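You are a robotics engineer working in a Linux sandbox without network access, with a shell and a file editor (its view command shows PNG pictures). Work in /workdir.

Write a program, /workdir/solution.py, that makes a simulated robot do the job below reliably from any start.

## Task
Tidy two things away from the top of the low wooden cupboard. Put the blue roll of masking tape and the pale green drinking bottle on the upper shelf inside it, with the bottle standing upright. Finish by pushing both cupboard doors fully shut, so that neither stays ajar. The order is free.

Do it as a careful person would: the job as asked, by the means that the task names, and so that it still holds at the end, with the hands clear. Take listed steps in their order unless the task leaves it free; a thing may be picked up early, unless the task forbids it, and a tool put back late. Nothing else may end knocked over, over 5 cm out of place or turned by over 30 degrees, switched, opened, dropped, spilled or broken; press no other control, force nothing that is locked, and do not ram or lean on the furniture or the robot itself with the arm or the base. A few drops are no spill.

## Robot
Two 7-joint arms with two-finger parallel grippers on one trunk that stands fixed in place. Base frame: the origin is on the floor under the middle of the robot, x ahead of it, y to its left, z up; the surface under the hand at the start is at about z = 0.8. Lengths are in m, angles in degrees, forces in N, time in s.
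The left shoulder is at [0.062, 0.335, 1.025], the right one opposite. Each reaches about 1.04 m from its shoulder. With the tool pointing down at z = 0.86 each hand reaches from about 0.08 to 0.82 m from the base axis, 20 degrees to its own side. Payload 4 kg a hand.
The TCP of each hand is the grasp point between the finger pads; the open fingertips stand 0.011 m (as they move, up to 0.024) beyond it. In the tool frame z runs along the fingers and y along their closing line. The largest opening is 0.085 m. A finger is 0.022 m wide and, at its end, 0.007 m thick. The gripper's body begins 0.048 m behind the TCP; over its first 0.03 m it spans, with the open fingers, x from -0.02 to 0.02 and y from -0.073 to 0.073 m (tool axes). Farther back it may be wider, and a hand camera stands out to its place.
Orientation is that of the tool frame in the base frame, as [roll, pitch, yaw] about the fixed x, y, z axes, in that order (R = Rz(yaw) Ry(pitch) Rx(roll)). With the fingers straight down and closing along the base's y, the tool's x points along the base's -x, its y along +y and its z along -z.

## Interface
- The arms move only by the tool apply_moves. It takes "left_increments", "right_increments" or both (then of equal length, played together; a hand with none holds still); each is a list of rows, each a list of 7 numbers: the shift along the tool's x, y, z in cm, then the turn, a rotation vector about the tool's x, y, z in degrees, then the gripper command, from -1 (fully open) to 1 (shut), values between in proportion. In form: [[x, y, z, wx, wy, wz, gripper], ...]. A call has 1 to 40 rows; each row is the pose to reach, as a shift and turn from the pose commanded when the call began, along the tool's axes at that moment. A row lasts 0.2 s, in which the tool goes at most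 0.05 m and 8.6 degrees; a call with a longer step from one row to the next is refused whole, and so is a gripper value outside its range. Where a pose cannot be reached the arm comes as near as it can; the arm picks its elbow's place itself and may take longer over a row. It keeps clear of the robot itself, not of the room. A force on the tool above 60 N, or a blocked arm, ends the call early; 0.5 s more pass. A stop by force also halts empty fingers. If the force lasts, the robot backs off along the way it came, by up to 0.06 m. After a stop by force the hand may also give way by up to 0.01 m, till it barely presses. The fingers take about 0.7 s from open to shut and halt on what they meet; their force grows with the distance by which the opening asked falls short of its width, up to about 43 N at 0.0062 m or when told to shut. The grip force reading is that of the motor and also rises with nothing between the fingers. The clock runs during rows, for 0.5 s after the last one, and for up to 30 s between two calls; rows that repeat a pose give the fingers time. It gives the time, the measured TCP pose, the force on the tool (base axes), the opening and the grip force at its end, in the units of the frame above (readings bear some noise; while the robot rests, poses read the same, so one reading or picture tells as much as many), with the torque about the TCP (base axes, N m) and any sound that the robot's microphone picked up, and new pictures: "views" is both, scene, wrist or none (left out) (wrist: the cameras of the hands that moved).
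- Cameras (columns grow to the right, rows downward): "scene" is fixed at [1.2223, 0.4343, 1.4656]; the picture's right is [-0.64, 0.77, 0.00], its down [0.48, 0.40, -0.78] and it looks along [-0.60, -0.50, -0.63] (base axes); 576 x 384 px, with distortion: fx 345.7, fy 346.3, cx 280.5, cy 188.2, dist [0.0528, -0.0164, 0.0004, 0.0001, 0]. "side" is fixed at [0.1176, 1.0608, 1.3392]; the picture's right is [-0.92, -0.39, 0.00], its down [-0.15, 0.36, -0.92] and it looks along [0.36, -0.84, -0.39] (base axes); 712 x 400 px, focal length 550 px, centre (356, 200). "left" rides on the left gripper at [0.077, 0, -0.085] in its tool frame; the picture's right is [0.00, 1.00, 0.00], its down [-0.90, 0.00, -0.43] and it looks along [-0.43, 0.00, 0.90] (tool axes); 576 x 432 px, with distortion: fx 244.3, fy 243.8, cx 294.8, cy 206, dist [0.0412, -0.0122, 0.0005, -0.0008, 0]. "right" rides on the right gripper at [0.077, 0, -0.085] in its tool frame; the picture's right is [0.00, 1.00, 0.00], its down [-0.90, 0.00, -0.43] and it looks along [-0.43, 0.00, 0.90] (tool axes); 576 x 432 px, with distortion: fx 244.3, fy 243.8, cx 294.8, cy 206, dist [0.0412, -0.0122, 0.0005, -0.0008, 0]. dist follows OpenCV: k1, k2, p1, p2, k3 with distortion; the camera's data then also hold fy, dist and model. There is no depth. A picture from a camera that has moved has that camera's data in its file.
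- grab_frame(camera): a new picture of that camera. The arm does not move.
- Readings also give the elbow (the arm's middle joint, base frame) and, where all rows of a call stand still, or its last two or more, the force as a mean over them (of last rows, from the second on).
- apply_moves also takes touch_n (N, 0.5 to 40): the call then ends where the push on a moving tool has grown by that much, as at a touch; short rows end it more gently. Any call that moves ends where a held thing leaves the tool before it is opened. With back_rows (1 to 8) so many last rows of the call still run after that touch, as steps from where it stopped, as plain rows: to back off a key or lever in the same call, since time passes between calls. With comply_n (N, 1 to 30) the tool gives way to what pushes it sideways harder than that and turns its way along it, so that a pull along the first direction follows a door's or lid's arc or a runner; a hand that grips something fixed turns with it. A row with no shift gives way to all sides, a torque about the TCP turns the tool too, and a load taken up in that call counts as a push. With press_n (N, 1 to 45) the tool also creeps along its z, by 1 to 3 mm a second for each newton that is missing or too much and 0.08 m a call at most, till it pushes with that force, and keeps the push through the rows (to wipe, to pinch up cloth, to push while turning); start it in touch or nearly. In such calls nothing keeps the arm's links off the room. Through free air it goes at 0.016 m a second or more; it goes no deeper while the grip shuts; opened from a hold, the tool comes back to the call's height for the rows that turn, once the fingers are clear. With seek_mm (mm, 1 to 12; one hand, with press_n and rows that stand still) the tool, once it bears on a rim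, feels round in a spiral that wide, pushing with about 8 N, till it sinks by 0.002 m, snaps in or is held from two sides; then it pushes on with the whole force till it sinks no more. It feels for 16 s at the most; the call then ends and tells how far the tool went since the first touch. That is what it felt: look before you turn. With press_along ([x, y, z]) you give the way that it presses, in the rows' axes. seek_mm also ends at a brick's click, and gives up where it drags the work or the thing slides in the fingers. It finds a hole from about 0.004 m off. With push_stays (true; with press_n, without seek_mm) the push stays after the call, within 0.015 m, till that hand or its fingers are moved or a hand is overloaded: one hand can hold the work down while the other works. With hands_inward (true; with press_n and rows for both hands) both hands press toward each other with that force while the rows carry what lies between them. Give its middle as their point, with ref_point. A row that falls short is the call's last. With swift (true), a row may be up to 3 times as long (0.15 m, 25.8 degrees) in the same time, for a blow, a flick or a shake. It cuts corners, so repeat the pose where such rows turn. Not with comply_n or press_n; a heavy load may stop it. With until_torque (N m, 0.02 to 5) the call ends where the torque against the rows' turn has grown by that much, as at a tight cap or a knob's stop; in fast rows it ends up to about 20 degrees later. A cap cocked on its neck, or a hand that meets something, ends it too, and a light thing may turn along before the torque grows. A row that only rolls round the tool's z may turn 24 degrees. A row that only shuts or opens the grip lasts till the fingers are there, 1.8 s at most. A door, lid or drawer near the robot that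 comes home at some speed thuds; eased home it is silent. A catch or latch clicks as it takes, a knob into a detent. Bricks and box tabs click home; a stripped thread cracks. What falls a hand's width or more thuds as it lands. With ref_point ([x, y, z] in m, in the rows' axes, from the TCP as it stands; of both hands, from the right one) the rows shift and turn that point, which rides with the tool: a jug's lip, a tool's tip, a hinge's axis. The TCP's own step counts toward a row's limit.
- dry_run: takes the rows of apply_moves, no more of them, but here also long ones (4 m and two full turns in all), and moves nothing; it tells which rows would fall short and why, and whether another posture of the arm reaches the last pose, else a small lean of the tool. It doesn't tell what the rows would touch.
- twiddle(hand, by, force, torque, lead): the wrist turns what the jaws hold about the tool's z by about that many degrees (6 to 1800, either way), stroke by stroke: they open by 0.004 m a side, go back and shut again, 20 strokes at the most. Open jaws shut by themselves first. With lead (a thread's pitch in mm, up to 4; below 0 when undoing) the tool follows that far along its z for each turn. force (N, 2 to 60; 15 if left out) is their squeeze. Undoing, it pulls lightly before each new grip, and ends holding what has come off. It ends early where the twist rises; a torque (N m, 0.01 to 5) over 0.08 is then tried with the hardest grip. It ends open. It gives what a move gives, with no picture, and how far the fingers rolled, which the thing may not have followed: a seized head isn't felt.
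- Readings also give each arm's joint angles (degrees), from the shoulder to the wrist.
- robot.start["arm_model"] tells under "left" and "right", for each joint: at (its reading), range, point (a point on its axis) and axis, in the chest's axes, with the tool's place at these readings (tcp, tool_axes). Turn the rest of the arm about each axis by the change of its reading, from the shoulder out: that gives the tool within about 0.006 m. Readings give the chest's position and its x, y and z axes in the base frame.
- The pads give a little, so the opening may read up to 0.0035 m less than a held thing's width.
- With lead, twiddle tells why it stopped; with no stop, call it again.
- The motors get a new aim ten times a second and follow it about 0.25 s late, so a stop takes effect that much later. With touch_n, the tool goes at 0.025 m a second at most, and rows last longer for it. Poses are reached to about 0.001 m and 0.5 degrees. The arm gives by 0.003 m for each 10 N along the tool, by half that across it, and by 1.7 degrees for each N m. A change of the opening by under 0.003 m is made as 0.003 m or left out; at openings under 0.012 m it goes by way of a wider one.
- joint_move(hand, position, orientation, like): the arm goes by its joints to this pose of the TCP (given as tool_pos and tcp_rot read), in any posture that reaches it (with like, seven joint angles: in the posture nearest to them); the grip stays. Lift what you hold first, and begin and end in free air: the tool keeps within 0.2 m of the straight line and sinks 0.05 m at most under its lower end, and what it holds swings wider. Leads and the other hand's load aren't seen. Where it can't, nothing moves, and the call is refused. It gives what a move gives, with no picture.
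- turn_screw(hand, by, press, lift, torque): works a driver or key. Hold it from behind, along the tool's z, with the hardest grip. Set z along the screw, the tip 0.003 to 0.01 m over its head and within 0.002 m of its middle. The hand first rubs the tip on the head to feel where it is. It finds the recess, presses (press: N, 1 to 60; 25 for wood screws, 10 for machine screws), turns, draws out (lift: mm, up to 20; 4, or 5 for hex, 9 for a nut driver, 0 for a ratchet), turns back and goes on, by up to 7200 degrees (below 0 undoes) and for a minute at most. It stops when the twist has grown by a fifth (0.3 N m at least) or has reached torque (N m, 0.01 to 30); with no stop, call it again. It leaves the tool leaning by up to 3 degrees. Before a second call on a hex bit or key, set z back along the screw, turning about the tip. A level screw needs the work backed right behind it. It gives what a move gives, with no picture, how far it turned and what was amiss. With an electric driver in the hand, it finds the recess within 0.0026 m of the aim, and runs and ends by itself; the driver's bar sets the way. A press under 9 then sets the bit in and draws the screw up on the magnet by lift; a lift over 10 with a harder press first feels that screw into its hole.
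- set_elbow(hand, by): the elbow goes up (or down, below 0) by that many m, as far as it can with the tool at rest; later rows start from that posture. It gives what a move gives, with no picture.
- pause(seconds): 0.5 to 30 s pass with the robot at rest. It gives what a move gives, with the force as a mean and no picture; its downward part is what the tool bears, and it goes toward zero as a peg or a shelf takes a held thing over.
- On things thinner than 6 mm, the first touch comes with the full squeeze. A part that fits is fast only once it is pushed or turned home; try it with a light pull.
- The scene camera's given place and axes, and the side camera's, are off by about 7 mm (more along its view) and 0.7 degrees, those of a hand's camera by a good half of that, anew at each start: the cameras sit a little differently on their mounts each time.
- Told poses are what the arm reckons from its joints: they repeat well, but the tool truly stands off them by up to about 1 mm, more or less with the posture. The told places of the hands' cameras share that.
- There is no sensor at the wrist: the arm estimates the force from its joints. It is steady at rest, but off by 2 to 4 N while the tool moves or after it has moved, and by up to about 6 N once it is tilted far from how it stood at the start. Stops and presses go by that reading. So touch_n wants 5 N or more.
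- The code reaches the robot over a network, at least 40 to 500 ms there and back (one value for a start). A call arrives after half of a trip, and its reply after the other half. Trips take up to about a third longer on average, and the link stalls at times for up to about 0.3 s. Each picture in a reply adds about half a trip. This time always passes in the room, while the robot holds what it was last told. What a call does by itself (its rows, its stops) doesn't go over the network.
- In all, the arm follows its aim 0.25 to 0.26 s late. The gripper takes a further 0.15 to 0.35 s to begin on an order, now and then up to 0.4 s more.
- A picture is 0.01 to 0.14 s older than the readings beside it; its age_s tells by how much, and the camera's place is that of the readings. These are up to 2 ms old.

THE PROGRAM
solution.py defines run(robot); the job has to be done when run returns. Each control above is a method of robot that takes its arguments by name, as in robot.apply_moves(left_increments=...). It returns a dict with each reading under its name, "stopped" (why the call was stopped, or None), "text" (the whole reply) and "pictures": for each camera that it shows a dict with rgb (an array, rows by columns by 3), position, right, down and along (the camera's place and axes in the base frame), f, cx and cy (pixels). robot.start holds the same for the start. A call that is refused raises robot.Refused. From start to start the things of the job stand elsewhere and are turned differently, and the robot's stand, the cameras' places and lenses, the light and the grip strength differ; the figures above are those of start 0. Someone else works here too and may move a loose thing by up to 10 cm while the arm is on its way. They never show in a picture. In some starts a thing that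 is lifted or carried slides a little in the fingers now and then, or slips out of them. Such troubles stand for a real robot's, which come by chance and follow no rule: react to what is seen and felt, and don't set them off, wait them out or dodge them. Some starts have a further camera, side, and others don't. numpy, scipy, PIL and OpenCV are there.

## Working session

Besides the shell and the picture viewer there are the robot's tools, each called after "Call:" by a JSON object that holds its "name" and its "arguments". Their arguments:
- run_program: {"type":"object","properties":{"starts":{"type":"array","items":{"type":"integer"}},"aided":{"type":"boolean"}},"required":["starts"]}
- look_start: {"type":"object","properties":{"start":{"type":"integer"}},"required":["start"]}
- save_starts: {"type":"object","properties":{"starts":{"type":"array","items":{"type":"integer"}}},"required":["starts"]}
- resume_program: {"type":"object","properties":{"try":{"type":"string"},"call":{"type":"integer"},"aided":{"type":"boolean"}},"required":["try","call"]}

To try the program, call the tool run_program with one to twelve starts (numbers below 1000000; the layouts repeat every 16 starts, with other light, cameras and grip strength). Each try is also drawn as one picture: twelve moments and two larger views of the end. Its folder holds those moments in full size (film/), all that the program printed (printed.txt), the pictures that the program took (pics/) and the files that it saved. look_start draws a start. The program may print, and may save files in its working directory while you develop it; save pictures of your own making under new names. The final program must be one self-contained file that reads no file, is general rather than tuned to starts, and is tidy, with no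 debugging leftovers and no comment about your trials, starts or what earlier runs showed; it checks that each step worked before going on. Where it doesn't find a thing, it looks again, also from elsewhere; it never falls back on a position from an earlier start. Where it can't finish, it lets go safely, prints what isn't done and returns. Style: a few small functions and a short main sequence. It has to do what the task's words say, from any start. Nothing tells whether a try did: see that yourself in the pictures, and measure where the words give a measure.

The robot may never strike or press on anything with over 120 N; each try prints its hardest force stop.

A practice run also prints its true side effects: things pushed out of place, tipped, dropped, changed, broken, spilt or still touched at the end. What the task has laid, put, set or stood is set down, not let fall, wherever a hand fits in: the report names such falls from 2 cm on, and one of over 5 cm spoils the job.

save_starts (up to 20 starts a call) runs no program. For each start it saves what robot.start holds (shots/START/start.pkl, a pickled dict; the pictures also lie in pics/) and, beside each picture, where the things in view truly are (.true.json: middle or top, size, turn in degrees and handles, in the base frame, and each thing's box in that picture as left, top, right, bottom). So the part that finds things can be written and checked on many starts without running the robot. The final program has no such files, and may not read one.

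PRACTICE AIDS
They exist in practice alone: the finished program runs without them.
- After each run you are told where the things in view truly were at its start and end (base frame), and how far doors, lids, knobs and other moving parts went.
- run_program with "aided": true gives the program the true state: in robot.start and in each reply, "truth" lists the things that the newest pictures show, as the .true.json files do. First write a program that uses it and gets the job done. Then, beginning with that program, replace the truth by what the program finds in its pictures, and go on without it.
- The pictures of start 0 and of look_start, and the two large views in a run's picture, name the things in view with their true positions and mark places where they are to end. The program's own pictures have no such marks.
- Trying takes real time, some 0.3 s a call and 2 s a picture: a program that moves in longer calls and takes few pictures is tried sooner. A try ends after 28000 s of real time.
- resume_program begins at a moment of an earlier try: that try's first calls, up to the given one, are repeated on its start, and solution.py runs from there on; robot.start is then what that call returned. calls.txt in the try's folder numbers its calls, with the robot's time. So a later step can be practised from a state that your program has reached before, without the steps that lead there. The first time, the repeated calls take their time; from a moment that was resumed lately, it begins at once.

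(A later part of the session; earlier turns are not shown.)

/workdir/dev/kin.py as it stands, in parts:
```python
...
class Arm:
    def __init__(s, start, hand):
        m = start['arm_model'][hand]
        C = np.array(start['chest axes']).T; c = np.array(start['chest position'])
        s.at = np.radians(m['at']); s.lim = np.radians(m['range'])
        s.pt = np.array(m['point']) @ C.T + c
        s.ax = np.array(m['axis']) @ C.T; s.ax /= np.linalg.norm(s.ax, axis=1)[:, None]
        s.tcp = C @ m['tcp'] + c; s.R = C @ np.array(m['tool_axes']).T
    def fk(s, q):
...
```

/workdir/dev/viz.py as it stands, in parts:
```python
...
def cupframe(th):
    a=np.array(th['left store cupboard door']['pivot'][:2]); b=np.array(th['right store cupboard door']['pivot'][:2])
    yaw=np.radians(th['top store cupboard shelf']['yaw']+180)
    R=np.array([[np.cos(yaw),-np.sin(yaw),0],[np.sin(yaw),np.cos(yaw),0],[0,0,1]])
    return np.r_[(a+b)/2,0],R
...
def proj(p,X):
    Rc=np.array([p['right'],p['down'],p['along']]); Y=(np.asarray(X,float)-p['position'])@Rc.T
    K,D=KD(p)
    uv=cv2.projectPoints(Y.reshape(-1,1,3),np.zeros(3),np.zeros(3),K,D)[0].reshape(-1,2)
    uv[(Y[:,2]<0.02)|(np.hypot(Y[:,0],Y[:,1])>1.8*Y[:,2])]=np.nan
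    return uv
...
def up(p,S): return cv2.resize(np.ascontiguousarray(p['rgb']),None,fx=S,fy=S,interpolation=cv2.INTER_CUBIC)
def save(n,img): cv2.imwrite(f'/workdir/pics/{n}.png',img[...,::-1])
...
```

View /workdir/pics/a.png

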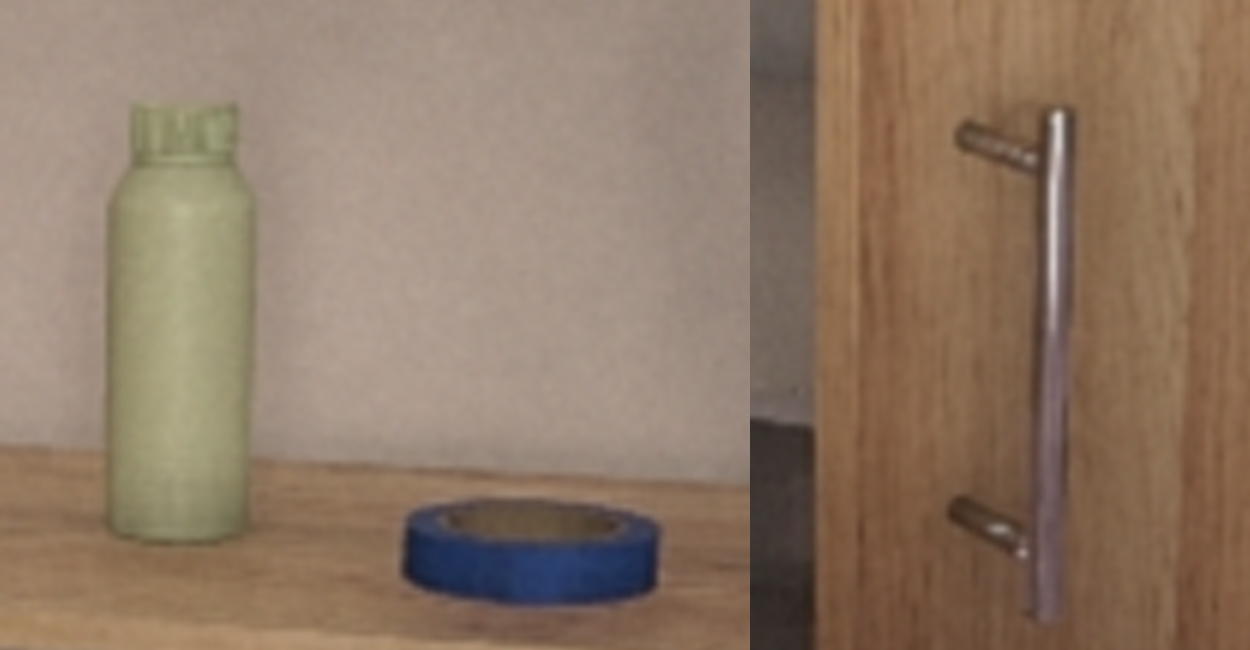

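```bash
mkdir -p /workdir/src && cd /workdir && cat > src/a_head.py <<'EOF'
"""Put the bottle and the tape on the cupboard's upper shelf, then push both doors shut.

Poses are 4x4 matrices, lengths are in m. The cupboard's frame has its origin on the floor midway
between the hinges, x toward the left door, y out of the front and z up.
"""
from dataclasses import dataclass
from itertools import product

import cv2
import numpy as np
from numpy.linalg import inv, norm
from scipy.optimize import least_squares
from scipy.spatial.transform import Rotation

HANDS = ("left", "right")
DOORS = {"right": -1, "left": 1}
OPEN, SHUT = -1.0, 1.0

# The cupboard's measures, in its own frame.
HALF_WIDTH, FRONT, BACK, TOP, BOARD = 0.4, -0.019, -0.419, 0.8, 0.018
SHELF, SHELF_FRONT = 0.449, -0.035
DOOR_WIDTH, DOOR_FOOT = 0.397, 0.083


class Trouble(Exception):
    """A step did not work."""


# ---------------------------------------------------------------- geometry

def frame(x=0.0, y=0.0, z=0.0, yaw=0.0):
    pose = np.eye(4)
    c, s = np.cos(np.radians(yaw)), np.sin(np.radians(yaw))
    pose[:2, :2] = [[c, -s], [s, c]]
    pose[:3, 3] = x, y, z
    return pose


def tool(x, y, z, yaw, pitch):
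    """The tool at a point, heading along yaw and pitch degrees below level, its camera on top."""
    c, s = np.cos(np.radians(pitch)), np.sin(np.radians(pitch))
    return frame(x, y, z, yaw) @ np.array([[s, 0, c, 0], [0, -1, 0, 0], [c, 0, -s, 0], [0, 0, 0, 1]])


def apply(pose, points):
    return np.asarray(points) @ np.swapaxes(pose[..., :3, :3], -1, -2) + pose[..., None, :3, 3]


def turn_between(a, b):
    """Rotation vector, in the outer frame, that takes a's axes to b's."""
    return Rotation.from_matrix(b[..., :3, :3] @ np.swapaxes(a[..., :3, :3], -1, -2)).as_rotvec()


def straight(a, b, step=0.025, turn=6.0):
    """Evenly spaced poses after a, up to b; a and b may be stacks of poses."""
    shift, spin = b[..., :3, 3] - a[..., :3, 3], turn_between(a, b)
    count = int(max(norm(shift, axis=-1).max() / step, np.degrees(norm(spin, axis=-1).max()) / turn)) + 1
    poses = np.repeat(a[None], count, 0)
    for pose, part in zip(poses, np.arange(1, count + 1) / count):
        pose[..., :3, 3] += part * shift
        pose[..., :3, :3] = Rotation.from_rotvec(part * spin).as_matrix() @ a[..., :3, :3]
    return poses


def box(pose, low, high):
    """An obstacle between two corners of a frame: the map into its own axes, and its half sizes."""
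    low, high = np.minimum(low, high), np.maximum(low, high)
    return inv(pose @ frame(*(low + high) / 2)), (high - low) / 2


def clearance(centres, radii, boxes):
    """For each set of spheres, the smallest gap to any of the boxes."""
    gap = np.full(len(centres), np.inf)
    for into, half in boxes:
        out = np.abs(apply(into, centres.reshape(-1, 3))) - half
        distance = norm(np.maximum(out, 0), axis=1).reshape(centres.shape[:2])
        gap = np.minimum(gap, (distance - radii).min(1))
    return gap


def door_frame(side, angle):
    """On the hinge: x runs along the door to its free edge and -side * y out of its outer face."""
    return frame(side * (HALF_WIDTH - 0.0015), 0, 0, 90 + side * (90 - angle))

EOF
cat > src/c_plan.py <<'EOF'

# ---------------------------------------------------------------- the arm and its ways

def hand_spheres(opening):
    """Spheres (x, y, z, radius) that cover the gripper and its cameras, in the tool's frame."""
    spheres = [(0, 0, z, 0.043) for z in (-0.11, -0.15, -0.19, -0.23)]
    spheres += [(0, 0, -0.07, 0.028), (0.082, 0, -0.092, 0.024), (-0.042, 0, -0.1, 0.026)]
    for side in (-1, 1):
        spheres += [(0.058, side * 0.025, -0.145, 0.027), (0, side * 0.048, -0.07, 0.027),
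                    (0, side * (0.016 + opening * 0.46), -0.045, 0.022)]
    return np.array(spheres)


def finger_spheres(opening):
    reach = 0.024 - 0.013 * (opening / 0.085) ** 2
    return np.array([(0, side * (opening / 2 + 0.004), reach - back, 0.012)
                     for side in (-1, 1) for back in (0.01, 0.03)])


class Arm:
    """One arm's kinematics in the base frame, for many postures (radians) at once."""

    # Spheres on the links: from joint, to joint, share of the way, radius with some to spare.
    LINKS = ([(1, 3, part, 0.065) for part in (0.45, 0.62, 0.8)] + [(3, 3, 0, 0.08)]
             + [(3, 5, part, 0.058) for part in (0.2, 0.4, 0.6, 0.8)] + [(5, 5, 0, 0.065)])

    def __init__(self, start, hand):
        model = start["arm_model"][hand]
        chest, tcp = np.eye(4), np.eye(4)
        chest[:3] = np.column_stack([*start["chest axes"], start["chest position"]])
        tcp[:3] = np.column_stack([*model["tool_axes"], model["tcp"]])
        self.hand, self.tcp = hand, chest @ tcp
        self.at, self.limits = np.radians(model["at"]), np.radians(model["range"]).T
        self.points = apply(chest, model["point"])
        self.axes = np.array(model["axis"]) @ chest[:3, :3].T
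        self.axes /= norm(self.axes, axis=1, keepdims=True)

    def forward(self, q):
        """The tool's poses, and the joints' points and axes."""
        link = np.tile(np.eye(4), (len(q), 1, 1))
        points, axes = [], []
        for point, axis, angle in zip(self.points, self.axes, (q - self.at).T):
            points.append(link[:, :3, :3] @ point + link[:, :3, 3])
            axes.append(link[:, :3, :3] @ axis)
            link[:, :3, :3] = link[:, :3, :3] @ Rotation.from_rotvec(angle[:, None] * axis).as_matrix()
            link[:, :3, 3] = points[-1] - link[:, :3, :3] @ point
        return link @ self.tcp, np.stack(points, 1), np.stack(axes, 1)

    def toward(self, q, goal, damping=1e-4):
        """The least joint motion toward the goal, which is how the robot follows its rows."""
        pose, points, axes = self.forward(q)
        error = np.hstack([goal[:, :3, 3] - pose[:, :3, 3], turn_between(pose, goal)])
        jacobian = np.concatenate([np.cross(axes, pose[:, None, :3, 3] - points), axes], 2)
        gram = np.swapaxes(jacobian, 1, 2) @ jacobian + damping * np.eye(6)
        step = (jacobian @ np.linalg.solve(gram, error[..., None]))[..., 0]
        return step * np.minimum(1, 0.6 / (norm(step, axis=1, keepdims=True) + 1e-9))

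    def postures(self, goals, rng):
        """One posture for each goal, from random elbow-up seeds; some do not get there."""
        q = np.radians(rng.uniform([-90, 10, -60, 40, -120, -90, -120], [90, 80, 60, 120, 120, 90, 120],
                                   (len(goals), 7)))
        for _ in range(25):
            q += self.toward(q, goals, 1e-3)
            q = np.clip((q + np.pi) % (2 * np.pi) - np.pi, *self.limits)
        return q

    def spheres(self, q, on_tool):
        pose, points, _ = self.forward(q)
        links = [points[:, a] + part * (points[:, b] - points[:, a]) for a, b, part, _ in self.LINKS]
        centres = np.concatenate([np.stack(links, 1), apply(pose, on_tool[..., :3])], 1)
        return centres, np.r_[[link[3] for link in self.LINKS], on_tool.reshape(-1, *on_tool.shape[-2:])[0, :, 3]]

    def margin(self, q, on_tool, boxes):
        """The smaller of the gap to the boxes and the joints' room, at 2 mm a degree beyond 8."""
        room = np.degrees(np.minimum(q - self.limits[0], self.limits[1] - q).min(1))
        return np.minimum(clearance(*self.spheres(q, on_tool), boxes), 0.002 * (room - 8))


@dataclass
class Leg:
    """A straight move of several candidate routes: where each ends, and what must not meet."""
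    goals: np.ndarray
    on_tool: np.ndarray
    boxes: list


AMPLE = 0.04


def follow(arm, q, legs, keep=300):
    """Play the legs from the postures q. Gives the routes that stay clear, their scores and their end postures."""
    routes, score = np.arange(len(q)), np.zeros(len(q))
    for leg in legs:
        on_tool = np.broadcast_to(leg.on_tool, (len(leg.goals), *leg.on_tool.shape[-2:]))[routes]
        least = np.full(len(q), AMPLE)
        for goal in straight(arm.forward(q)[0], leg.goals[routes], 0.04, 10):
            step = arm.toward(q, goal)
            rest = arm.toward(q + step, goal)
            q = q + step + rest
            smooth = 0.2 * np.minimum(0.55 - norm(step, axis=1), 0.25 - 3 * norm(rest, axis=1))
            least = np.minimum.reduce([least, smooth, arm.margin(q, on_tool, leg.boxes)])
        score = score - 1 / np.maximum(least, 1e-4) ** 2
        best = np.argsort(-score)
        best = best[least[best] > 0][:keep]
        if not len(best):
            return best, score[best], q[best]
        routes, score, q = routes[best], score[best], q[best]
    return routes, score, q

EOF
cat > dev/t7.py <<'EOF'
import sys,time; sys.path.insert(0,'dev')
exec(open('src/a_head.py').read()+open('src/c_plan.py').read())
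import viz
np.set_printoptions(precision=3, suppress=True, linewidth=200)
def room(C,angles=(60,60)):
    B=[box(C,(-.4,BACK,TOP-BOARD),(.4,FRONT,TOP)),box(C,(-.4,BACK,0),(.4,SHELF_FRONT,SHELF)),box(C,(-3,-1,0),(3,BACK-0.005,3)),
       box(C,(.54,-1,0),(2,.1,1.4)),box(C,(-.5,.69,0),(2,2,.9)),
       box(np.eye(4),(-.13,-.46,0),(.15,.46,.745)),box(np.eye(4),(-.11,-.05,0),(-.01,.05,2))]
    for s,a in zip((-1,1),angles):
        B+=[box(C,(s*.382,BACK,0),(s*.4,FRONT,TOP)),box(np.eye(4),(0.01,s*.28,0),(.11,s*.38,1.07))]
        if a is not None: B+=door(C,s,a)
        B+=[box(C,(s*.122,-.215,0),(s*.27,-.11,SHELF+.08))]
    return B
def door(C,s,a):
    D=C@door_frame(s,a)
    return [box(D,(0,0,0),(DOOR_WIDTH,s*BOARD,TOP)),box(D,(.345,0,.58),(.361,-s*.045,.755))]
if __name__=='__main__':
  rng=np.random.default_rng(0)
  for i in [0,2,14,1,3,4,11]:
    st,th=viz.load(i); O,R=viz.cupframe(th); C=np.eye(4); C[:3,:3]=R; C[:3,3]=O
    B=room(C)
    for hand in HANDS:
        arm=Arm(st,hand)
        for name in ('bottle','tape'):
            t0=time.time()
            if name=='bottle':
                cands=list(product([(0.06,-.17),(0,-.24),(-.05,-.17),(0,-.1)],(-50,-70,-90,-110),(15,22),(0,)))*8
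                G=np.array([tool(-0.003,0,0.125,0,c[2]) for c in cands]); op=0.085
                load=np.array([(0,0,z,.036) for z in (.03,.07,.11,.15,.175)])
            else:
                cands=list(product([(-.045,-.115),(0,-.115),(0.045,-.115)],(-50,-70,-90,-110),(45,55),(-1,1)))*8
                G=np.array([tool(-0.009,c[3]*0.047,0.029,0,c[2]) for c in cands]); op=.045
                load=np.array([(.042*np.cos(a),.042*np.sin(a),.012,.016) for a in np.arange(8)*np.pi/4])
            hs=hand_spheres(op)
            L=np.concatenate([apply(inv(G),load[:,:3]),np.broadcast_to(load[:,3:],(len(G),len(load),1))],2)
            full=np.concatenate([np.broadcast_to(hs,(len(G),*hs.shape)),L],1)
            def P(f): return C@np.array([f(c) for c in cands])@G
            down=P(lambda c:frame(*c[0],SHELF,c[1])); hover=P(lambda c:frame(*c[0],SHELF+.04,c[1]))
            outp=P(lambda c:frame(0.0,.08,SHELF+.04,c[1])); hub=P(lambda c:frame(0.0,.08,.9,c[1]))
            q=arm.postures(down,rng)
            ok=norm(arm.forward(q)[0]-down,axis=(1,2))<.002
            legs=[Leg(hover[ok],hs,B),Leg(outp[ok],full[ok],B),Leg(hub[ok],full[ok],B)]
            if not ok.any(): print(i,hand,name,'unreachable'); continue
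            r,s,qe=follow(arm,q[ok],legs)
            idx=np.flatnonzero(ok)[r]
            print(i,hand,name,len(cands),ok.sum(),len(r),round(time.time()-t0,1))
            seen=set()
            for k,j in enumerate(idx):
                if cands[j][0] not in seen:
                    seen.add(cands[j][0]); print('     ',cands[j],round((-s[k]/3)**-.5,3),np.degrees(q[j]).round(),np.degrees(qe[k]).round())
EOF
python3 dev/t7.py
```

```text
0 left bottle 256 58 1 0.2
      ((0, -0.1), -70, 22, 0) 0.0 [ 37. 105.  -5.  31.  62. -34. -37.] [ 19.  43.  -5.  85.  84. -41. -57.]
0 left tape 384 31 0 0.1
0 right bottle 256 143 0 0.1
0 right tape 384 293 59 0.3
      ((-0.045, -0.115), -50, 45, 1) 0.026 [ 19.  93.  -7.  77. -78. -49.  15.] [  27.   55.  -28.   63. -112.  -83.   65.]
      ((0.045, -0.115), -50, 45, 1) 0.024 [ 16.  97.  -8.  57. -90. -47.  38.] [  27.   55.  -26.   63. -113.  -82.   65.]
      ((0, -0.115), -50, 55, 1) 0.02 [  22.   90.    8.   70.   72.   26. -140.] [  29.   51.  -14.   60.   48.   75. -103.]
2 left bottle unreachable
2 left tape unreachable
2 right bottle 256 141 0 0.1
2 right tape 384 251 40 0.2
      ((0.045, -0.115), -90, 55, -1) 0.029 [  18.  103.   32.   30.    1.   60. -113.] [  38.   61.   33.   41.    5.   94. -108.]
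      ((0, -0.115), -90, 55, -1) 0.024 [  12.   95.    0.   48. -136.  -54.   46.] [  26.   60.   -7.   40. -144.  -98.   59.]
      ((-0.045, -0.115), -50, 55, 1) 0.02 [ 14.  89.   3.  72. -94. -28.  34.] [  20.   55.  -22.   55. -125.  -76.   81.]
14 left bottle 256 30 0 0.1
14 left tape unreachable
14 right bottle 256 127 0 0.1
14 right tape 384 231 10 0.2
      ((-0.045, -0.115), -50, 55, 1) 0.019 [  23.   90.   10.   69.   68.   26. -137.] [ 28.  58. -13.  46.  47.  78. -95.]
      ((0, -0.115), -50, 55, 1) 0.018 [  17.   93.    3.   57. -116.  -33.   56.] [  28.   58.  -14.   46. -132.  -79.   84.]
      ((0.045, -0.115), -70, 45, -1) 0.009 [  14.  100.  -12.   46.   75.   59. -138.] [  27.   58.  -24.   54.   61.   95. -123.]
1 left bottle 256 211 94 0.2
      ((0, -0.1), -90, 15, 0) 0.038 [ -4. 101.   9.  58.  53. -68. -23.] [-11.  39.  24. 106.  79. -81. -40.]
      ((-0.05, -0.17), -90, 15, 0) 0.037 [ -5. 102. -13.  55.  61. -52. -14.] [-29.  38.  -2. 105.  86. -66. -38.]
      ((0.06, -0.17), -90, 22, 0) 0.034 [ -3. 105.  12.  30.  66. -51. -50.] [-11.  35.  21. 104.  86. -72. -47.]
      ((0, -0.24), -90, 22, 0) 0.025 [ -5. 110. -39.  26. 113. -30. -49.] [-56.  45. -49. 102. 114. -33. -55.]
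1 left tape 384 327 183 0.4
      ((0, -0.115), -70, 45, 1) 0.039 [  17.  100.   35.   57. -139.   38.  121.] [ 20.  45.  60. 106. -98.  65. 111.]
      ((0.045, -0.115), -90, 45, -1) 0.038 [  1.  99.   7.  49.  81. -34. -50.] [ -9.  32.  10. 106. 105. -46. -61.]
      ((-0.045, -0.115), -90, 45, 1) 0.038 [  7. 100.  22.  48.  69. -42. -55.] [  2.  45.  39.  90.  99. -68. -65.]
1 right bottle 256 8 0 0.1
1 right tape unreachable
3 left bottle 256 197 73 0.2
      ((-0.05, -0.17), -90, 15, 0) 0.038 [-17. 101. -12.  62.  71. -58. -13.] [-40.  40.   2.  99.  96. -77. -42.]
      ((0, -0.1), -90, 15, 0) 0.038 [-20. 100.   2.  60.  70. -69. -20.] [-31.  41.  14. 100.  92. -84. -41.]
      ((0.06, -0.17), -90, 22, 0) 0.035 [-16. 103.  -0.  37.  83. -55. -44.] [-35.  37.   7.  98. 100. -74. -48.]
      ((0, -0.24), -90, 15, 0) 0.034 [ -8. 107.  -1.  36.  70. -56. -36.] [-32.  41.  13. 100.  92. -83. -41.]
3 left tape 384 345 217 0.4
      ((0, -0.115), -110, 45, -1) 0.039 [-17. 100.  -6.  46. 120. -46. -49.] [-34.  41.  -1.  88. 132. -68. -57.]
      ((-0.045, -0.115), -90, 45, 1) 0.038 [-14.  97.  -4.  55.  94. -34. -42.] [-27.  42.  10.  85. 119. -61. -65.]
      ((0.045, -0.115), -70, 45, 1) 0.036 [-15.  98.  -4.  53.  75. -25. -41.] [-28.  34.   4. 102. 108. -40. -67.]
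3 right bottle unreachable
3 right tape unreachable
4 left bottle 256 201 79 0.2
      ((-0.05, -0.17), -90, 15, 0) 0.038 [ -4. 100.  -1.  64.  54. -64. -13.] [-21.  38.  18. 108.  85. -82. -37.]
      ((0, -0.1), -90, 15, 0) 0.038 [-14.  99.  -2.  65.  64. -66. -14.] [-27.  37.  10. 108.  87. -77. -37.]
      ((0.06, -0.17), -90, 22, 0) 0.035 [ -6. 101.  10.  43.  64. -56. -40.] [-15.  34.  25. 106.  89. -78. -44.]
      ((0, -0.24), -90, 15, 0) 0.034 [  0. 106.   5.  38.  57. -55. -33.] [-18.  38.  23. 109.  84. -84. -38.]
4 left tape 384 348 219 0.4
      ((0, -0.115), -110, 45, -1) 0.039 [ -9.  98.  -3.  51. 108. -43. -46.] [-24.  37.   4.  96. 125. -64. -55.]
      ((0.045, -0.115), -90, 45, -1) 0.038 [ 11. 100.  33.  60.  55. -53. -49.] [ 17.  42.  60. 112.  92. -78. -51.]
      ((-0.045, -0.115), -90, 45, 1) 0.038 [  5.  98.  22.  58.  64. -47. -44.] [ -0.  44.  43.  94.  99. -73. -59.]
4 right bottle unreachable
4 right tape unreachable
11 left bottle 256 192 83 0.2
      ((-0.05, -0.17), -90, 15, 0) 0.037 [ -4. 101.   5.  54.  56. -64. -24.] [-20.  42.  24.  99.  84. -86. -43.]
      ((0, -0.1), -90, 22, 0) 0.035 [ -9.  97.  11.  59.  63. -64. -29.] [-17.  39.  26.  97.  90. -81. -49.]
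      ((0.06, -0.17), -90, 22, 0) 0.032 [-10. 108.   9.  24.  77. -53. -55.] [-23.  38.  16.  96.  93. -75. -50.]
      ((0, -0.24), -90, 22, 0) 0.026 [ -1. 106.  10.  27.  68. -48. -52.] [-18.  39.  23.  97.  91. -79. -49.]
11 left tape 384 319 197 0.3
      ((0, -0.115), -70, 45, 1) 0.039 [  6.  99.  27.  56.  50. -38. -53.] [  5.  42.  48. 100.  89. -62. -67.]
      ((0.045, -0.115), -90, 45, -1) 0.038 [  2. 101.  25.  47.  71. -47. -55.] [  2.  39.  41. 102.  99. -69. -55.]
      ((-0.045, -0.115), -90, 45, 1) 0.038 [ -2. 100.  17.  46.  79. -43. -54.] [-10.  46.  32.  83. 105. -70. -65.]
11 right bottle unreachable
11 right tape unreachable
```

```bash
cd /workdir && cat > dev/t8.py <<'EOF'
import sys,time; sys.path.insert(0,'dev')
from t7 import *
rng=np.random.default_rng(0)
for i in [0,2,14]:
    st,th=viz.load(i); O,R=viz.cupframe(th); C=np.eye(4); C[:3,:3]=R; C[:3,3]=O
    B=room(C)
    for hand in ['right']:
        arm=Arm(st,hand)
        for name in ('bottle','tape'):
            t0=time.time()
            if name=='bottle':
                cands=list(product([(0.06,-.17),(0.08,-.1),(-.06,-.17),(0,-.1)],(-30,-45,-60,-75,-90),(15,22,30),(0,),(-.05,0.05,.15),(-15,-30,-45,-60)))*6
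                G=np.array([tool(-0.003,0,0.125,0,c[2]) for c in cands]); op=0.085
                load=np.array([(0,0,z,.036) for z in (.03,.07,.11,.15,.175)])
            else:
                cands=list(product([(-.045,-.115),(0,-.115),(0.045,-.115)],(-30,-45,-60,-75,-90),(45,55),(-1,1),(-.05,0.05,.15),(-15,-30,-45,-60)))*6
                G=np.array([tool(-0.009,c[3]*0.047,0.029,0,c[2]) for c in cands]); op=.045
                load=np.array([(.042*np.cos(a),.042*np.sin(a),.012,.016) for a in np.arange(8)*np.pi/4])
            hs=hand_spheres(op)
            L=np.concatenate([apply(inv(G),load[:,:3]),np.broadcast_to(load[:,3:],(len(G),len(load),1))],2)
            full=np.concatenate([np.broadcast_to(hs,(len(G),*hs.shape)),L],1)
            def P(f): return C@np.array([f(c) for c in cands])@G
            down=P(lambda c:frame(*c[0],SHELF,c[1])); hover=P(lambda c:frame(*c[0],SHELF+.04,c[1]))
            outp=P(lambda c:frame(c[4],.07,SHELF+.04,c[1])); hub=P(lambda c:frame(c[4],.07,.88,c[5]))
            q=arm.postures(down,rng)
            ok=norm(arm.forward(q)[0]-down,axis=(1,2))<.002
            legs=[Leg(hover[ok],hs,B),Leg(outp[ok],full[ok],B),Leg(hub[ok],full[ok],B)]
            print([len(follow(arm,q[ok],legs[:k],5000)[0]) for k in (1,2,3)])
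            r,s,qe=follow(arm,q[ok],legs,5000)
            idx=np.flatnonzero(ok)[r]
            print(i,hand,name,len(cands),ok.sum(),len(r),round(time.time()-t0,1))
            seen=set()
            for k,j in enumerate(idx):
                key=(cands[j][0],cands[j][2])
                if key not in seen:
                    seen.add(key); print('     ',cands[j],round((-s[k]/3)**-.5,3),np.degrees(q[j]).round(),np.degrees(qe[k]).round())
EOF
python3 dev/t8.py
```

```text
[1484, 168, 140]
0 right bottle 4320 3263 140 4.9
      ((0, -0.1), -45, 22, 0, 0.15, -45) 0.023 [ 32.  93.   5.  84. -78. -63.   2.] [  32.   60.   -8.   52. -102.  -76.   72.]
      ((0, -0.1), -60, 30, 0, 0.05, -60) 0.022 [  34.   90.   12.   74. -108.  -52.   22.] [  39.   56.    1.   52. -122.  -88.   70.]
      ((0.08, -0.1), -60, 30, 0, 0.05, -60) 0.022 [  25.   94.    3.   55. -105.  -60.   37.] [  36.   56.   -7.   52. -116.  -91.   68.]
      ((0.06, -0.17), -60, 30, 0, 0.05, -60) 0.019 [  27.   92.   17.   67.   72.   46. -151.] [  40.   56.    3.   52.   56.   87. -109.]
      ((-0.06, -0.17), -60, 30, 0, 0.05, -60) 0.019 [  39.   90.   23.   92. -101.  -37.    3.] [  41.   56.    6.   53. -126.  -86.   71.]
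      ((0.08, -0.1), -60, 22, 0, 0.05, -45) 0.015 [ 17. 102. -22.  48. -77. -81.  35.] [ 23.  54. -35.  75. -85. -94.  56.]
      ((0, -0.1), -30, 15, 0, 0.15, -30) 0.014 [ 31.  99.   7.  92. -58. -74. -13.] [ 33.  52.  -2.  77. -84. -62.  53.]
      ((-0.06, -0.17), -60, 22, 0, 0.05, -60) 0.012 [ 15.  94. -14.  86. -75. -82.   3.] [  30.   62.  -28.   53.  -94. -103.   62.]
      ((0.06, -0.17), -60, 22, 0, 0.05, -60) 0.01 [ 13.  97. -13.  62. -78. -75.  25.] [  31.   62.  -26.   53.  -95. -102.   62.]
      ((0.08, -0.1), -30, 15, 0, 0.15, -30) 0.003 [ 19.  98.  -2.  79. -49. -75.   4.] [ 25.  54. -17.  76. -77. -70.  55.]
[1581, 465, 356]
0 right tape 4320 4004 356 5.4
      ((0, -0.115), -45, 45, 1, 0.05, -30) 0.036 [  39.   97.   29.   74. -111.  -18.   25.] [  36.   48.    1.   77. -124.  -49.   78.]
      ((0, -0.115), -75, 55, 1, -0.05, -45) 0.033 [  29.   99.   34.   46.   -1.   44. -106.] [ 56.  46.  34.  80.  13.  52. -85.]
      ((0.045, -0.115), -75, 55, 1, -0.05, -60) 0.032 [  20.  104.   22.   25.   15.   57. -109.] [  46.   50.   20.   67.   21.   68. -101.]
      ((0.045, -0.115), -45, 45, 1, 0.05, -30) 0.03 [  30.   96.   20.   63. -111.  -26.   37.] [  35.   48.   -1.   77. -122.  -50.   78.]
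      ((-0.045, -0.115), -45, 45, 1, 0.05, -30) 0.03 [ 38.  94.  21.  82. -88. -24.   3.] [  32.   48.   -5.   77. -119.  -52.   76.]
      ((-0.045, -0.115), -75, 55, 1, -0.05, -45) 0.027 [  26.   93.   16.   60.   30.   38. -126.] [  42.   43.    8.   79.   35.   57. -101.]
[1365, 120, 95]
2 right bottle 4320 3132 95 4.3
      ((0, -0.1), -30, 22, 0, 0.15, -15) 0.023 [ 22.  93.  10.  91. -48. -63. -11.] [ 25.  46.   8.  83. -73. -31.  50.]
      ((0, -0.1), -60, 30, 0, 0.05, -45) 0.021 [  19.   91.   -2.   67.   88.   60. -155.] [  25.   49.  -15.   70.   77.   73. -112.]
      ((0.08, -0.1), -60, 30, 0, 0.05, -45) 0.021 [  7. 101. -33.  44. -68. -75.  46.] [ 11.  57. -48.  69. -81. -91.  67.]
      ((-0.06, -0.17), -60, 30, 0, 0.05, -60) 0.019 [ 15.  88.   0.  85. -79. -58.   8.] [  27.   59.  -16.   48. -107.  -90.   72.]
      ((0.06, -0.17), -60, 30, 0, 0.05, -45) 0.019 [ 14.  93.   4.  57. -95. -53.  35.] [  27.   48.  -10.   70. -106.  -71.   68.]
      ((0.08, -0.1), -30, 15, 0, 0.15, -15) 0.015 [ 22.  99.  15.  72. -54. -59.  -2.] [ 29.  48.  12.  87. -59. -37.  33.]
      ((0, -0.1), -30, 15, 0, 0.15, -30) 0.014 [ 17.  98.   3.  87. -46. -76.  -5.] [ 22.  55. -10.  72. -77. -60.  57.]
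      ((0.08, -0.1), -30, 22, 0, 0.15, -30) 0.014 [ 28.  97.  27.  77. -57. -42. -10.] [  33.   52.   14.   70. -104.  -43.   68.]
[1458, 332, 285]
2 right tape 4320 3741 285 4.5
      ((0, -0.115), -45, 45, 1, 0.05, -60) 0.034 [ 16.  94.   3.  65. -84. -36.  28.] [  25.   70.  -17.   28. -118.  -87.   82.]
      ((0, -0.115), -75, 55, 1, -0.05, -60) 0.031 [  17.  103.   24.   29.   15.   52. -106.] [ 39.  52.  21.  62.  20.  66. -94.]
      ((0.045, -0.115), -45, 45, 1, 0.05, -60) 0.03 [  18.   98.   12.   53. -105.  -30.   46.] [  28.   70.   -7.   29. -128.  -85.   84.]
      ((-0.045, -0.115), -45, 45, 1, 0.05, -45) 0.029 [ 16.  93.   1.  75. -73. -40.  16.] [  21.   59.  -21.   55. -113.  -71.   78.]
      ((0.045, -0.115), -90, 55, -1, -0.05, -60) 0.029 [  12.  102.    3.   29.   36.   62. -123.] [  27.   40.   -4.   86.   43.   62. -114.]
      ((-0.045, -0.115), -60, 55, 1, -0.05, -60) 0.026 [  14.   91.    3.   63. -114.  -33.   46.] [  24.   53.  -14.   61. -132.  -75.   71.]
[1229, 36, 34]
14 right bottle 4320 3095 34 4.1
      ((0, -0.1), -30, 22, 0, 0.15, -15) 0.018 [ 32.  94.  15.  89. -57. -57. -11.] [ 31.  48.  10.  79. -83. -33.  57.]
      ((0.08, -0.1), -30, 22, 0, 0.15, -45) 0.014 [ 32.  96.  25.  74. -66. -42.  -2.] [  34.   67.    5.   35. -114.  -73.   84.]
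      ((0.08, -0.1), -30, 15, 0, 0.15, -45) 0.012 [ 28. 100.  16.  70. -63. -56.   2.] [  34.   69.   -1.   38. -101.  -75.   76.]
      ((0.08, -0.1), -45, 30, 0, 0.05, -60) 0.011 [ 15.  93. -11.  61. -74. -59.  33.] [  30.   66.  -24.   35. -100.  -98.   76.]
      ((0, -0.1), -45, 30, 0, 0.05, -45) 0.01 [ 18.  89.  -8.  79. -70. -63.  16.] [ 25.  54. -24.  62. -98. -82.  69.]
      ((0, -0.1), -30, 15, 0, 0.15, -15) 0.009 [ 20.  98.  -2.  84. -50. -78.   0.] [ 20.  51. -12.  81. -62. -51.  49.]
[1230, 196, 128]
14 right tape 4320 3642 128 4.4
      ((0, -0.115), -60, 55, 1, -0.05, -60) 0.029 [  20.   96.   11.   46. -140.  -39.   66.] [  35.   55.    3.   53. -147.  -76.   77.]
      ((-0.045, -0.115), -60, 55, 1, -0.05, -30) 0.025 [  29.   94.   24.   60.   24.   28. -112.] [ 42.  43.  15.  82.  31.  44. -83.]
      ((0.045, -0.115), -60, 55, 1, -0.05, -45) 0.025 [  18.  103.   16.   26.   26.   49. -100.] [ 40.  49.  12.  69.  30.  59. -92.]
      ((0.045, -0.115), -60, 45, -1, 0.05, -45) 0.023 [  24.   96.   14.   59. -121.  -36.   42.] [  31.   49.    0.   75. -126.  -58.   73.]
      ((-0.045, -0.115), -30, 45, 1, 0.05, -45) 0.011 [ 25.  92.   9.  84. -53. -35.  -4.] [  30.   62.  -10.   46. -124.  -72.   83.]
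      ((0, -0.115), -30, 45, 1, 0.05, -15) 0.01 [ 24.  93.  12.  75. -60. -29.   5.] [  25.   47.   -8.   80. -111.  -38.   85.]
```

Call:
{"name": "save_starts", "arguments": {"starts": [16,17,18,19,20,21,22,23,24,25,26,27,28,29,30,31,32,33,34,35]}}

```text
shots/16: start.pkl, pics/000_scene.true.json, pics/000_right.true.json, pics/000_left.true.json, pics/000_side.true.json
shots/17: start.pkl, pics/000_scene.true.json, pics/000_right.true.json, pics/000_left.true.json, pics/000_side.true.json
shots/18: start.pkl, pics/000_scene.true.json, pics/000_right.true.json, pics/000_left.true.json, pics/000_side.true.json
shots/19: start.pkl, pics/000_scene.true.json, pics/000_right.true.json, pics/000_left.true.json, pics/000_side.true.json
shots/20: start.pkl, pics/000_scene.true.json, pics/000_right.true.json, pics/000_left.true.json, pics/000_side.true.json
shots/21: start.pkl, pics/000_scene.true.json, pics/000_right.true.json, pics/000_left.true.json, pics/000_side.true.json
shots/22: start.pkl, pics/000_scene.true.json, pics/000_right.true.json, pics/000_left.true.json, pics/000_side.true.json
shots/23: start.pkl, pics/000_scene.true.json, pics/000_right.true.json, pics/000_left.true.json, pics/000_side.true.json
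shots/24: start.pkl, pics/000_scene.true.json, pics/000_right.true.json, pics/000_left.true.json, pics/000_side.true.json
shots/25: start.pkl, pics/000_scene.true.json, pics/000_right.true.json, pics/000_left.true.json, pics/000_side.true.json
shots/26: start.pkl, pics/000_scene.true.json, pics/000_right.true.json, pics/000_left.true.json, pics/000_side.true.json
shots/27: start.pkl, pics/000_scene.true.json, pics/000_right.true.json, pics/000_left.true.json, pics/000_side.true.json
shots/28: start.pkl, pics/000_scene.true.json, pics/000_right.true.json, pics/000_left.true.json, pics/000_side.true.json
shots/29: start.pkl, pics/000_scene.true.json, pics/000_right.true.json, pics/000_left.true.json, pics/000_side.true.json
shots/30: start.pkl, pics/000_scene.true.json, pics/000_right.true.json, pics/000_left.true.json, pics/000_side.true.json
shots/31: start.pkl, pics/000_scene.true.json, pics/000_right.true.json, pics/000_left.true.json, pics/000_side.true.json
shots/32: start.pkl, pics/000_scene.true.json, pics/000_right.true.json, pics/000_left.true.json, pics/000_side.true.json
shots/33: start.pkl, pics/000_scene.true.json, pics/000_right.true.json, pics/000_left.true.json, pics/000_side.true.json
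shots/34: start.pkl, pics/000_scene.true.json, pics/000_right.true.json, pics/000_left.true.json, pics/000_side.true.json
shots/35: start.pkl, pics/000_scene.true.json, pics/000_right.true.json, pics/000_left.true.json, pics/000_side.true.json
```

Call:
{"name": "save_starts", "arguments": {"starts": [36,37,38,39,40,41,42,43,44,45,46,47,48,49,50,51,52,53,54,55]}}

```text
shots/36: start.pkl, pics/000_scene.true.json, pics/000_right.true.json, pics/000_left.true.json, pics/000_side.true.json
shots/37: start.pkl, pics/000_scene.true.json, pics/000_right.true.json, pics/000_left.true.json, pics/000_side.true.json
shots/38: start.pkl, pics/000_scene.true.json, pics/000_right.true.json, pics/000_left.true.json, pics/000_side.true.json
shots/39: start.pkl, pics/000_scene.true.json, pics/000_right.true.json, pics/000_left.true.json, pics/000_side.true.json
shots/40: start.pkl, pics/000_scene.true.json, pics/000_right.true.json, pics/000_left.true.json, pics/000_side.true.json
shots/41: start.pkl, pics/000_scene.true.json, pics/000_right.true.json, pics/000_left.true.json, pics/000_side.true.json
shots/42: start.pkl, pics/000_scene.true.json, pics/000_right.true.json, pics/000_left.true.json, pics/000_side.true.json
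shots/43: start.pkl, pics/000_scene.true.json, pics/000_right.true.json, pics/000_left.true.json, pics/000_side.true.json
shots/44: start.pkl, pics/000_scene.true.json, pics/000_right.true.json, pics/000_left.true.json, pics/000_side.true.json
shots/45: start.pkl, pics/000_scene.true.json, pics/000_right.true.json, pics/000_left.true.json, pics/000_side.true.json
shots/46: start.pkl, pics/000_scene.true.json, pics/000_right.true.json, pics/000_left.true.json, pics/000_side.true.json
shots/47: start.pkl, pics/000_scene.true.json, pics/000_right.true.json, pics/000_left.true.json, pics/000_side.true.json
shots/48: start.pkl, pics/000_scene.true.json, pics/000_right.true.json, pics/000_left.true.json, pics/000_side.true.json
shots/49: start.pkl, pics/000_scene.true.json, pics/000_right.true.json, pics/000_left.true.json, pics/000_side.true.json
shots/50: start.pkl, pics/000_scene.true.json, pics/000_right.true.json, pics/000_left.true.json, pics/000_side.true.json
shots/51: start.pkl, pics/000_scene.true.json, pics/000_right.true.json, pics/000_left.true.json, pics/000_side.true.json
shots/52: start.pkl, pics/000_scene.true.json, pics/000_right.true.json, pics/000_left.true.json, pics/000_side.true.json
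shots/53: start.pkl, pics/000_scene.true.json, pics/000_right.true.json, pics/000_left.true.json, pics/000_side.true.json
shots/54: start.pkl, pics/000_scene.true.json, pics/000_right.true.json, pics/000_left.true.json, pics/000_side.true.json
shots/55: start.pkl, pics/000_scene.true.json, pics/000_right.true.json, pics/000_left.true.json, pics/000_side.true.json
```

Call:
{"name": "save_starts", "arguments": {"starts": [56,57,58,59,60,61,62,63,64,65,66,67,68,69,70,71,72,73,74,75]}}

```text
shots/56: start.pkl, pics/000_scene.true.json, pics/000_right.true.json, pics/000_left.true.json, pics/000_side.true.json
shots/57: start.pkl, pics/000_scene.true.json, pics/000_right.true.json, pics/000_left.true.json, pics/000_side.true.json
shots/58: start.pkl, pics/000_scene.true.json, pics/000_right.true.json, pics/000_left.true.json, pics/000_side.true.json
shots/59: start.pkl, pics/000_scene.true.json, pics/000_right.true.json, pics/000_left.true.json, pics/000_side.true.json
shots/60: start.pkl, pics/000_scene.true.json, pics/000_right.true.json, pics/000_left.true.json, pics/000_side.true.json
shots/61: start.pkl, pics/000_scene.true.json, pics/000_right.true.json, pics/000_left.true.json, pics/000_side.true.json
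shots/62: start.pkl, pics/000_scene.true.json, pics/000_right.true.json, pics/000_left.true.json, pics/000_side.true.json
shots/63: start.pkl, pics/000_scene.true.json, pics/000_right.true.json, pics/000_left.true.json, pics/000_side.true.json
shots/64: start.pkl, pics/000_scene.true.json, pics/000_right.true.json, pics/000_left.true.json, pics/000_side.true.json
shots/65: start.pkl, pics/000_scene.true.json, pics/000_right.true.json, pics/000_left.true.json, pics/000_side.true.json
shots/66: start.pkl, pics/000_scene.true.json, pics/000_right.true.json, pics/000_left.true.json, pics/000_side.true.json
shots/67: start.pkl, pics/000_scene.true.json, pics/000_right.true.json, pics/000_left.true.json, pics/000_side.true.json
shots/68: start.pkl, pics/000_scene.true.json, pics/000_right.true.json, pics/000_left.true.json, pics/000_side.true.json
shots/69: start.pkl, pics/000_scene.true.json, pics/000_right.true.json, pics/000_left.true.json, pics/000_side.true.json
shots/70: start.pkl, pics/000_scene.true.json, pics/000_right.true.json, pics/000_left.true.json, pics/000_side.true.json
shots/71: start.pkl, pics/000_scene.true.json, pics/000_right.true.json, pics/000_left.true.json, pics/000_side.true.json
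shots/72: start.pkl, pics/000_scene.true.json, pics/000_right.true.json, pics/000_left.true.json, pics/000_side.true.json
shots/73: start.pkl, pics/000_scene.true.json, pics/000_right.true.json, pics/000_left.true.json, pics/000_side.true.json
shots/74: start.pkl, pics/000_scene.true.json, pics/000_right.true.json, pics/000_left.true.json, pics/000_side.true.json
shots/75: start.pkl, pics/000_scene.true.json, pics/000_right.true.json, pics/000_left.true.json, pics/000_side.true.json
```

```bash
cd /workdir && cat > dev/t9.py <<'EOF'
import sys,time; sys.path.insert(0,'dev')
from viz import *
np.set_printoptions(precision=2, suppress=True, linewidth=200)
rows={k:[] for k in ('bottle','wood','wall','tape','door','floor')}
for i in range(76):
    s,th=load(i); O,C=cupframe(th)
    s0,th0=load(i%16)
    d=np.abs(np.array(th['masking tape']['centre'])-th0['masking tape']['centre']).max()
    if d>0.002: print('layout differs',i,d)
    for cam in ('scene','side'):
        p=s['pictures'][cam]; L=np.log(cv2.blur(p['rgb'],(3,3)).astype(float)+8)
        def col(X):
            uv=proj(p,X); uv=uv[np.isfinite(uv).all(1)].round().astype(int); h,w=L.shape[:2]
            uv=uv[(uv[:,0]>=0)&(uv[:,0]<w)&(uv[:,1]>=0)&(uv[:,1]<h)]
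            c=np.median(L[uv[:,1],uv[:,0]],0); return np.array([c[0]-c[1],c[1]-c[2],np.exp(c[1])-8])
        g=np.array([(x,y,0.8) for x in np.linspace(-.38,.38,12) for y in np.linspace(-.4,-.03,8)])
        rows['wood'].append(col(O+g@C.T))
        rows['wall'].append(col(O+np.array([(x,-.44,z) for x in np.linspace(-.38,.38,12) for z in (.85,.9,.95)])@C.T))
        rows['bottle'].append(col(np.array(th['green drinking bottle']['centre'])+np.array([(0,0,z) for z in (-.05,-.02,0,.02,.05)])))
for k,v in rows.items():
    if v: v=np.array(v); print(k,'min',np.nanmin(v,0),'5%',np.nanpercentile(v,5,0),'med',np.nanmedian(v,0),'95%',np.nanpercentile(v,95,0),'max',np.nanmax(v,0))
for a,b in (('bottle','wood'),('wall','wood'),('bottle','wall')):
    v=np.array(rows[a])-np.array(rows[b]); print(a,'-',b,np.nanmin(v,0),np.nanpercentile(v,5,0),np.nanmedian(v,0),np.nanpercentile(v,95,0),np.nanmax(v,0))
ims=[cv2.resize(load(i)[0]['pictures']['scene']['rgb'],(240,160),interpolation=cv2.INTER_AREA) for i in range(16,72)]
save('a',np.vstack([np.hstack(ims[k:k+8]) for k in range(0,56,8)]))
EOF
python3 dev/t9.py
```

```text
bottle min [-0.06  0.01 76.  ] 5% [ -0.03   0.16 104.65] med [  0.04   0.22 148.  ] 95% [  0.1    0.32 187.45] max [  0.35   0.42 254.  ]
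wood min [ 0.13  0.1  78.  ] 5% [ 0.17  0.17 85.  ] med [  0.25   0.24 104.25] 95% [  0.32   0.32 135.45] max [  0.51   0.42 157.5 ]
wall min [ -0.04  -0.03 107.5 ] 5% [  0.05   0.01 122.77] med [  0.11   0.06 150.  ] 95% [  0.16   0.14 189.45] max [  0.38   0.22 215.  ]
bottle - wood [ -0.31  -0.32 -33.5 ] [-0.26 -0.08  7.5 ] [-0.22 -0.02 41.  ] [-0.16  0.03 76.15] [ -0.12   0.11 105.5 ]
wall - wood [-0.23 -0.29 13.5 ] [-0.19 -0.23 27.26] [-0.15 -0.18 45.  ] [-0.1  -0.13 68.  ] [-0.08 -0.07 78.5 ]
bottle - wall [  -0.13   -0.03 -103.  ] [ -0.1    0.12 -46.4 ] [-0.07  0.16 -1.75] [-0.02  0.23 26.35] [ 0.02  0.28 67.5 ]
```

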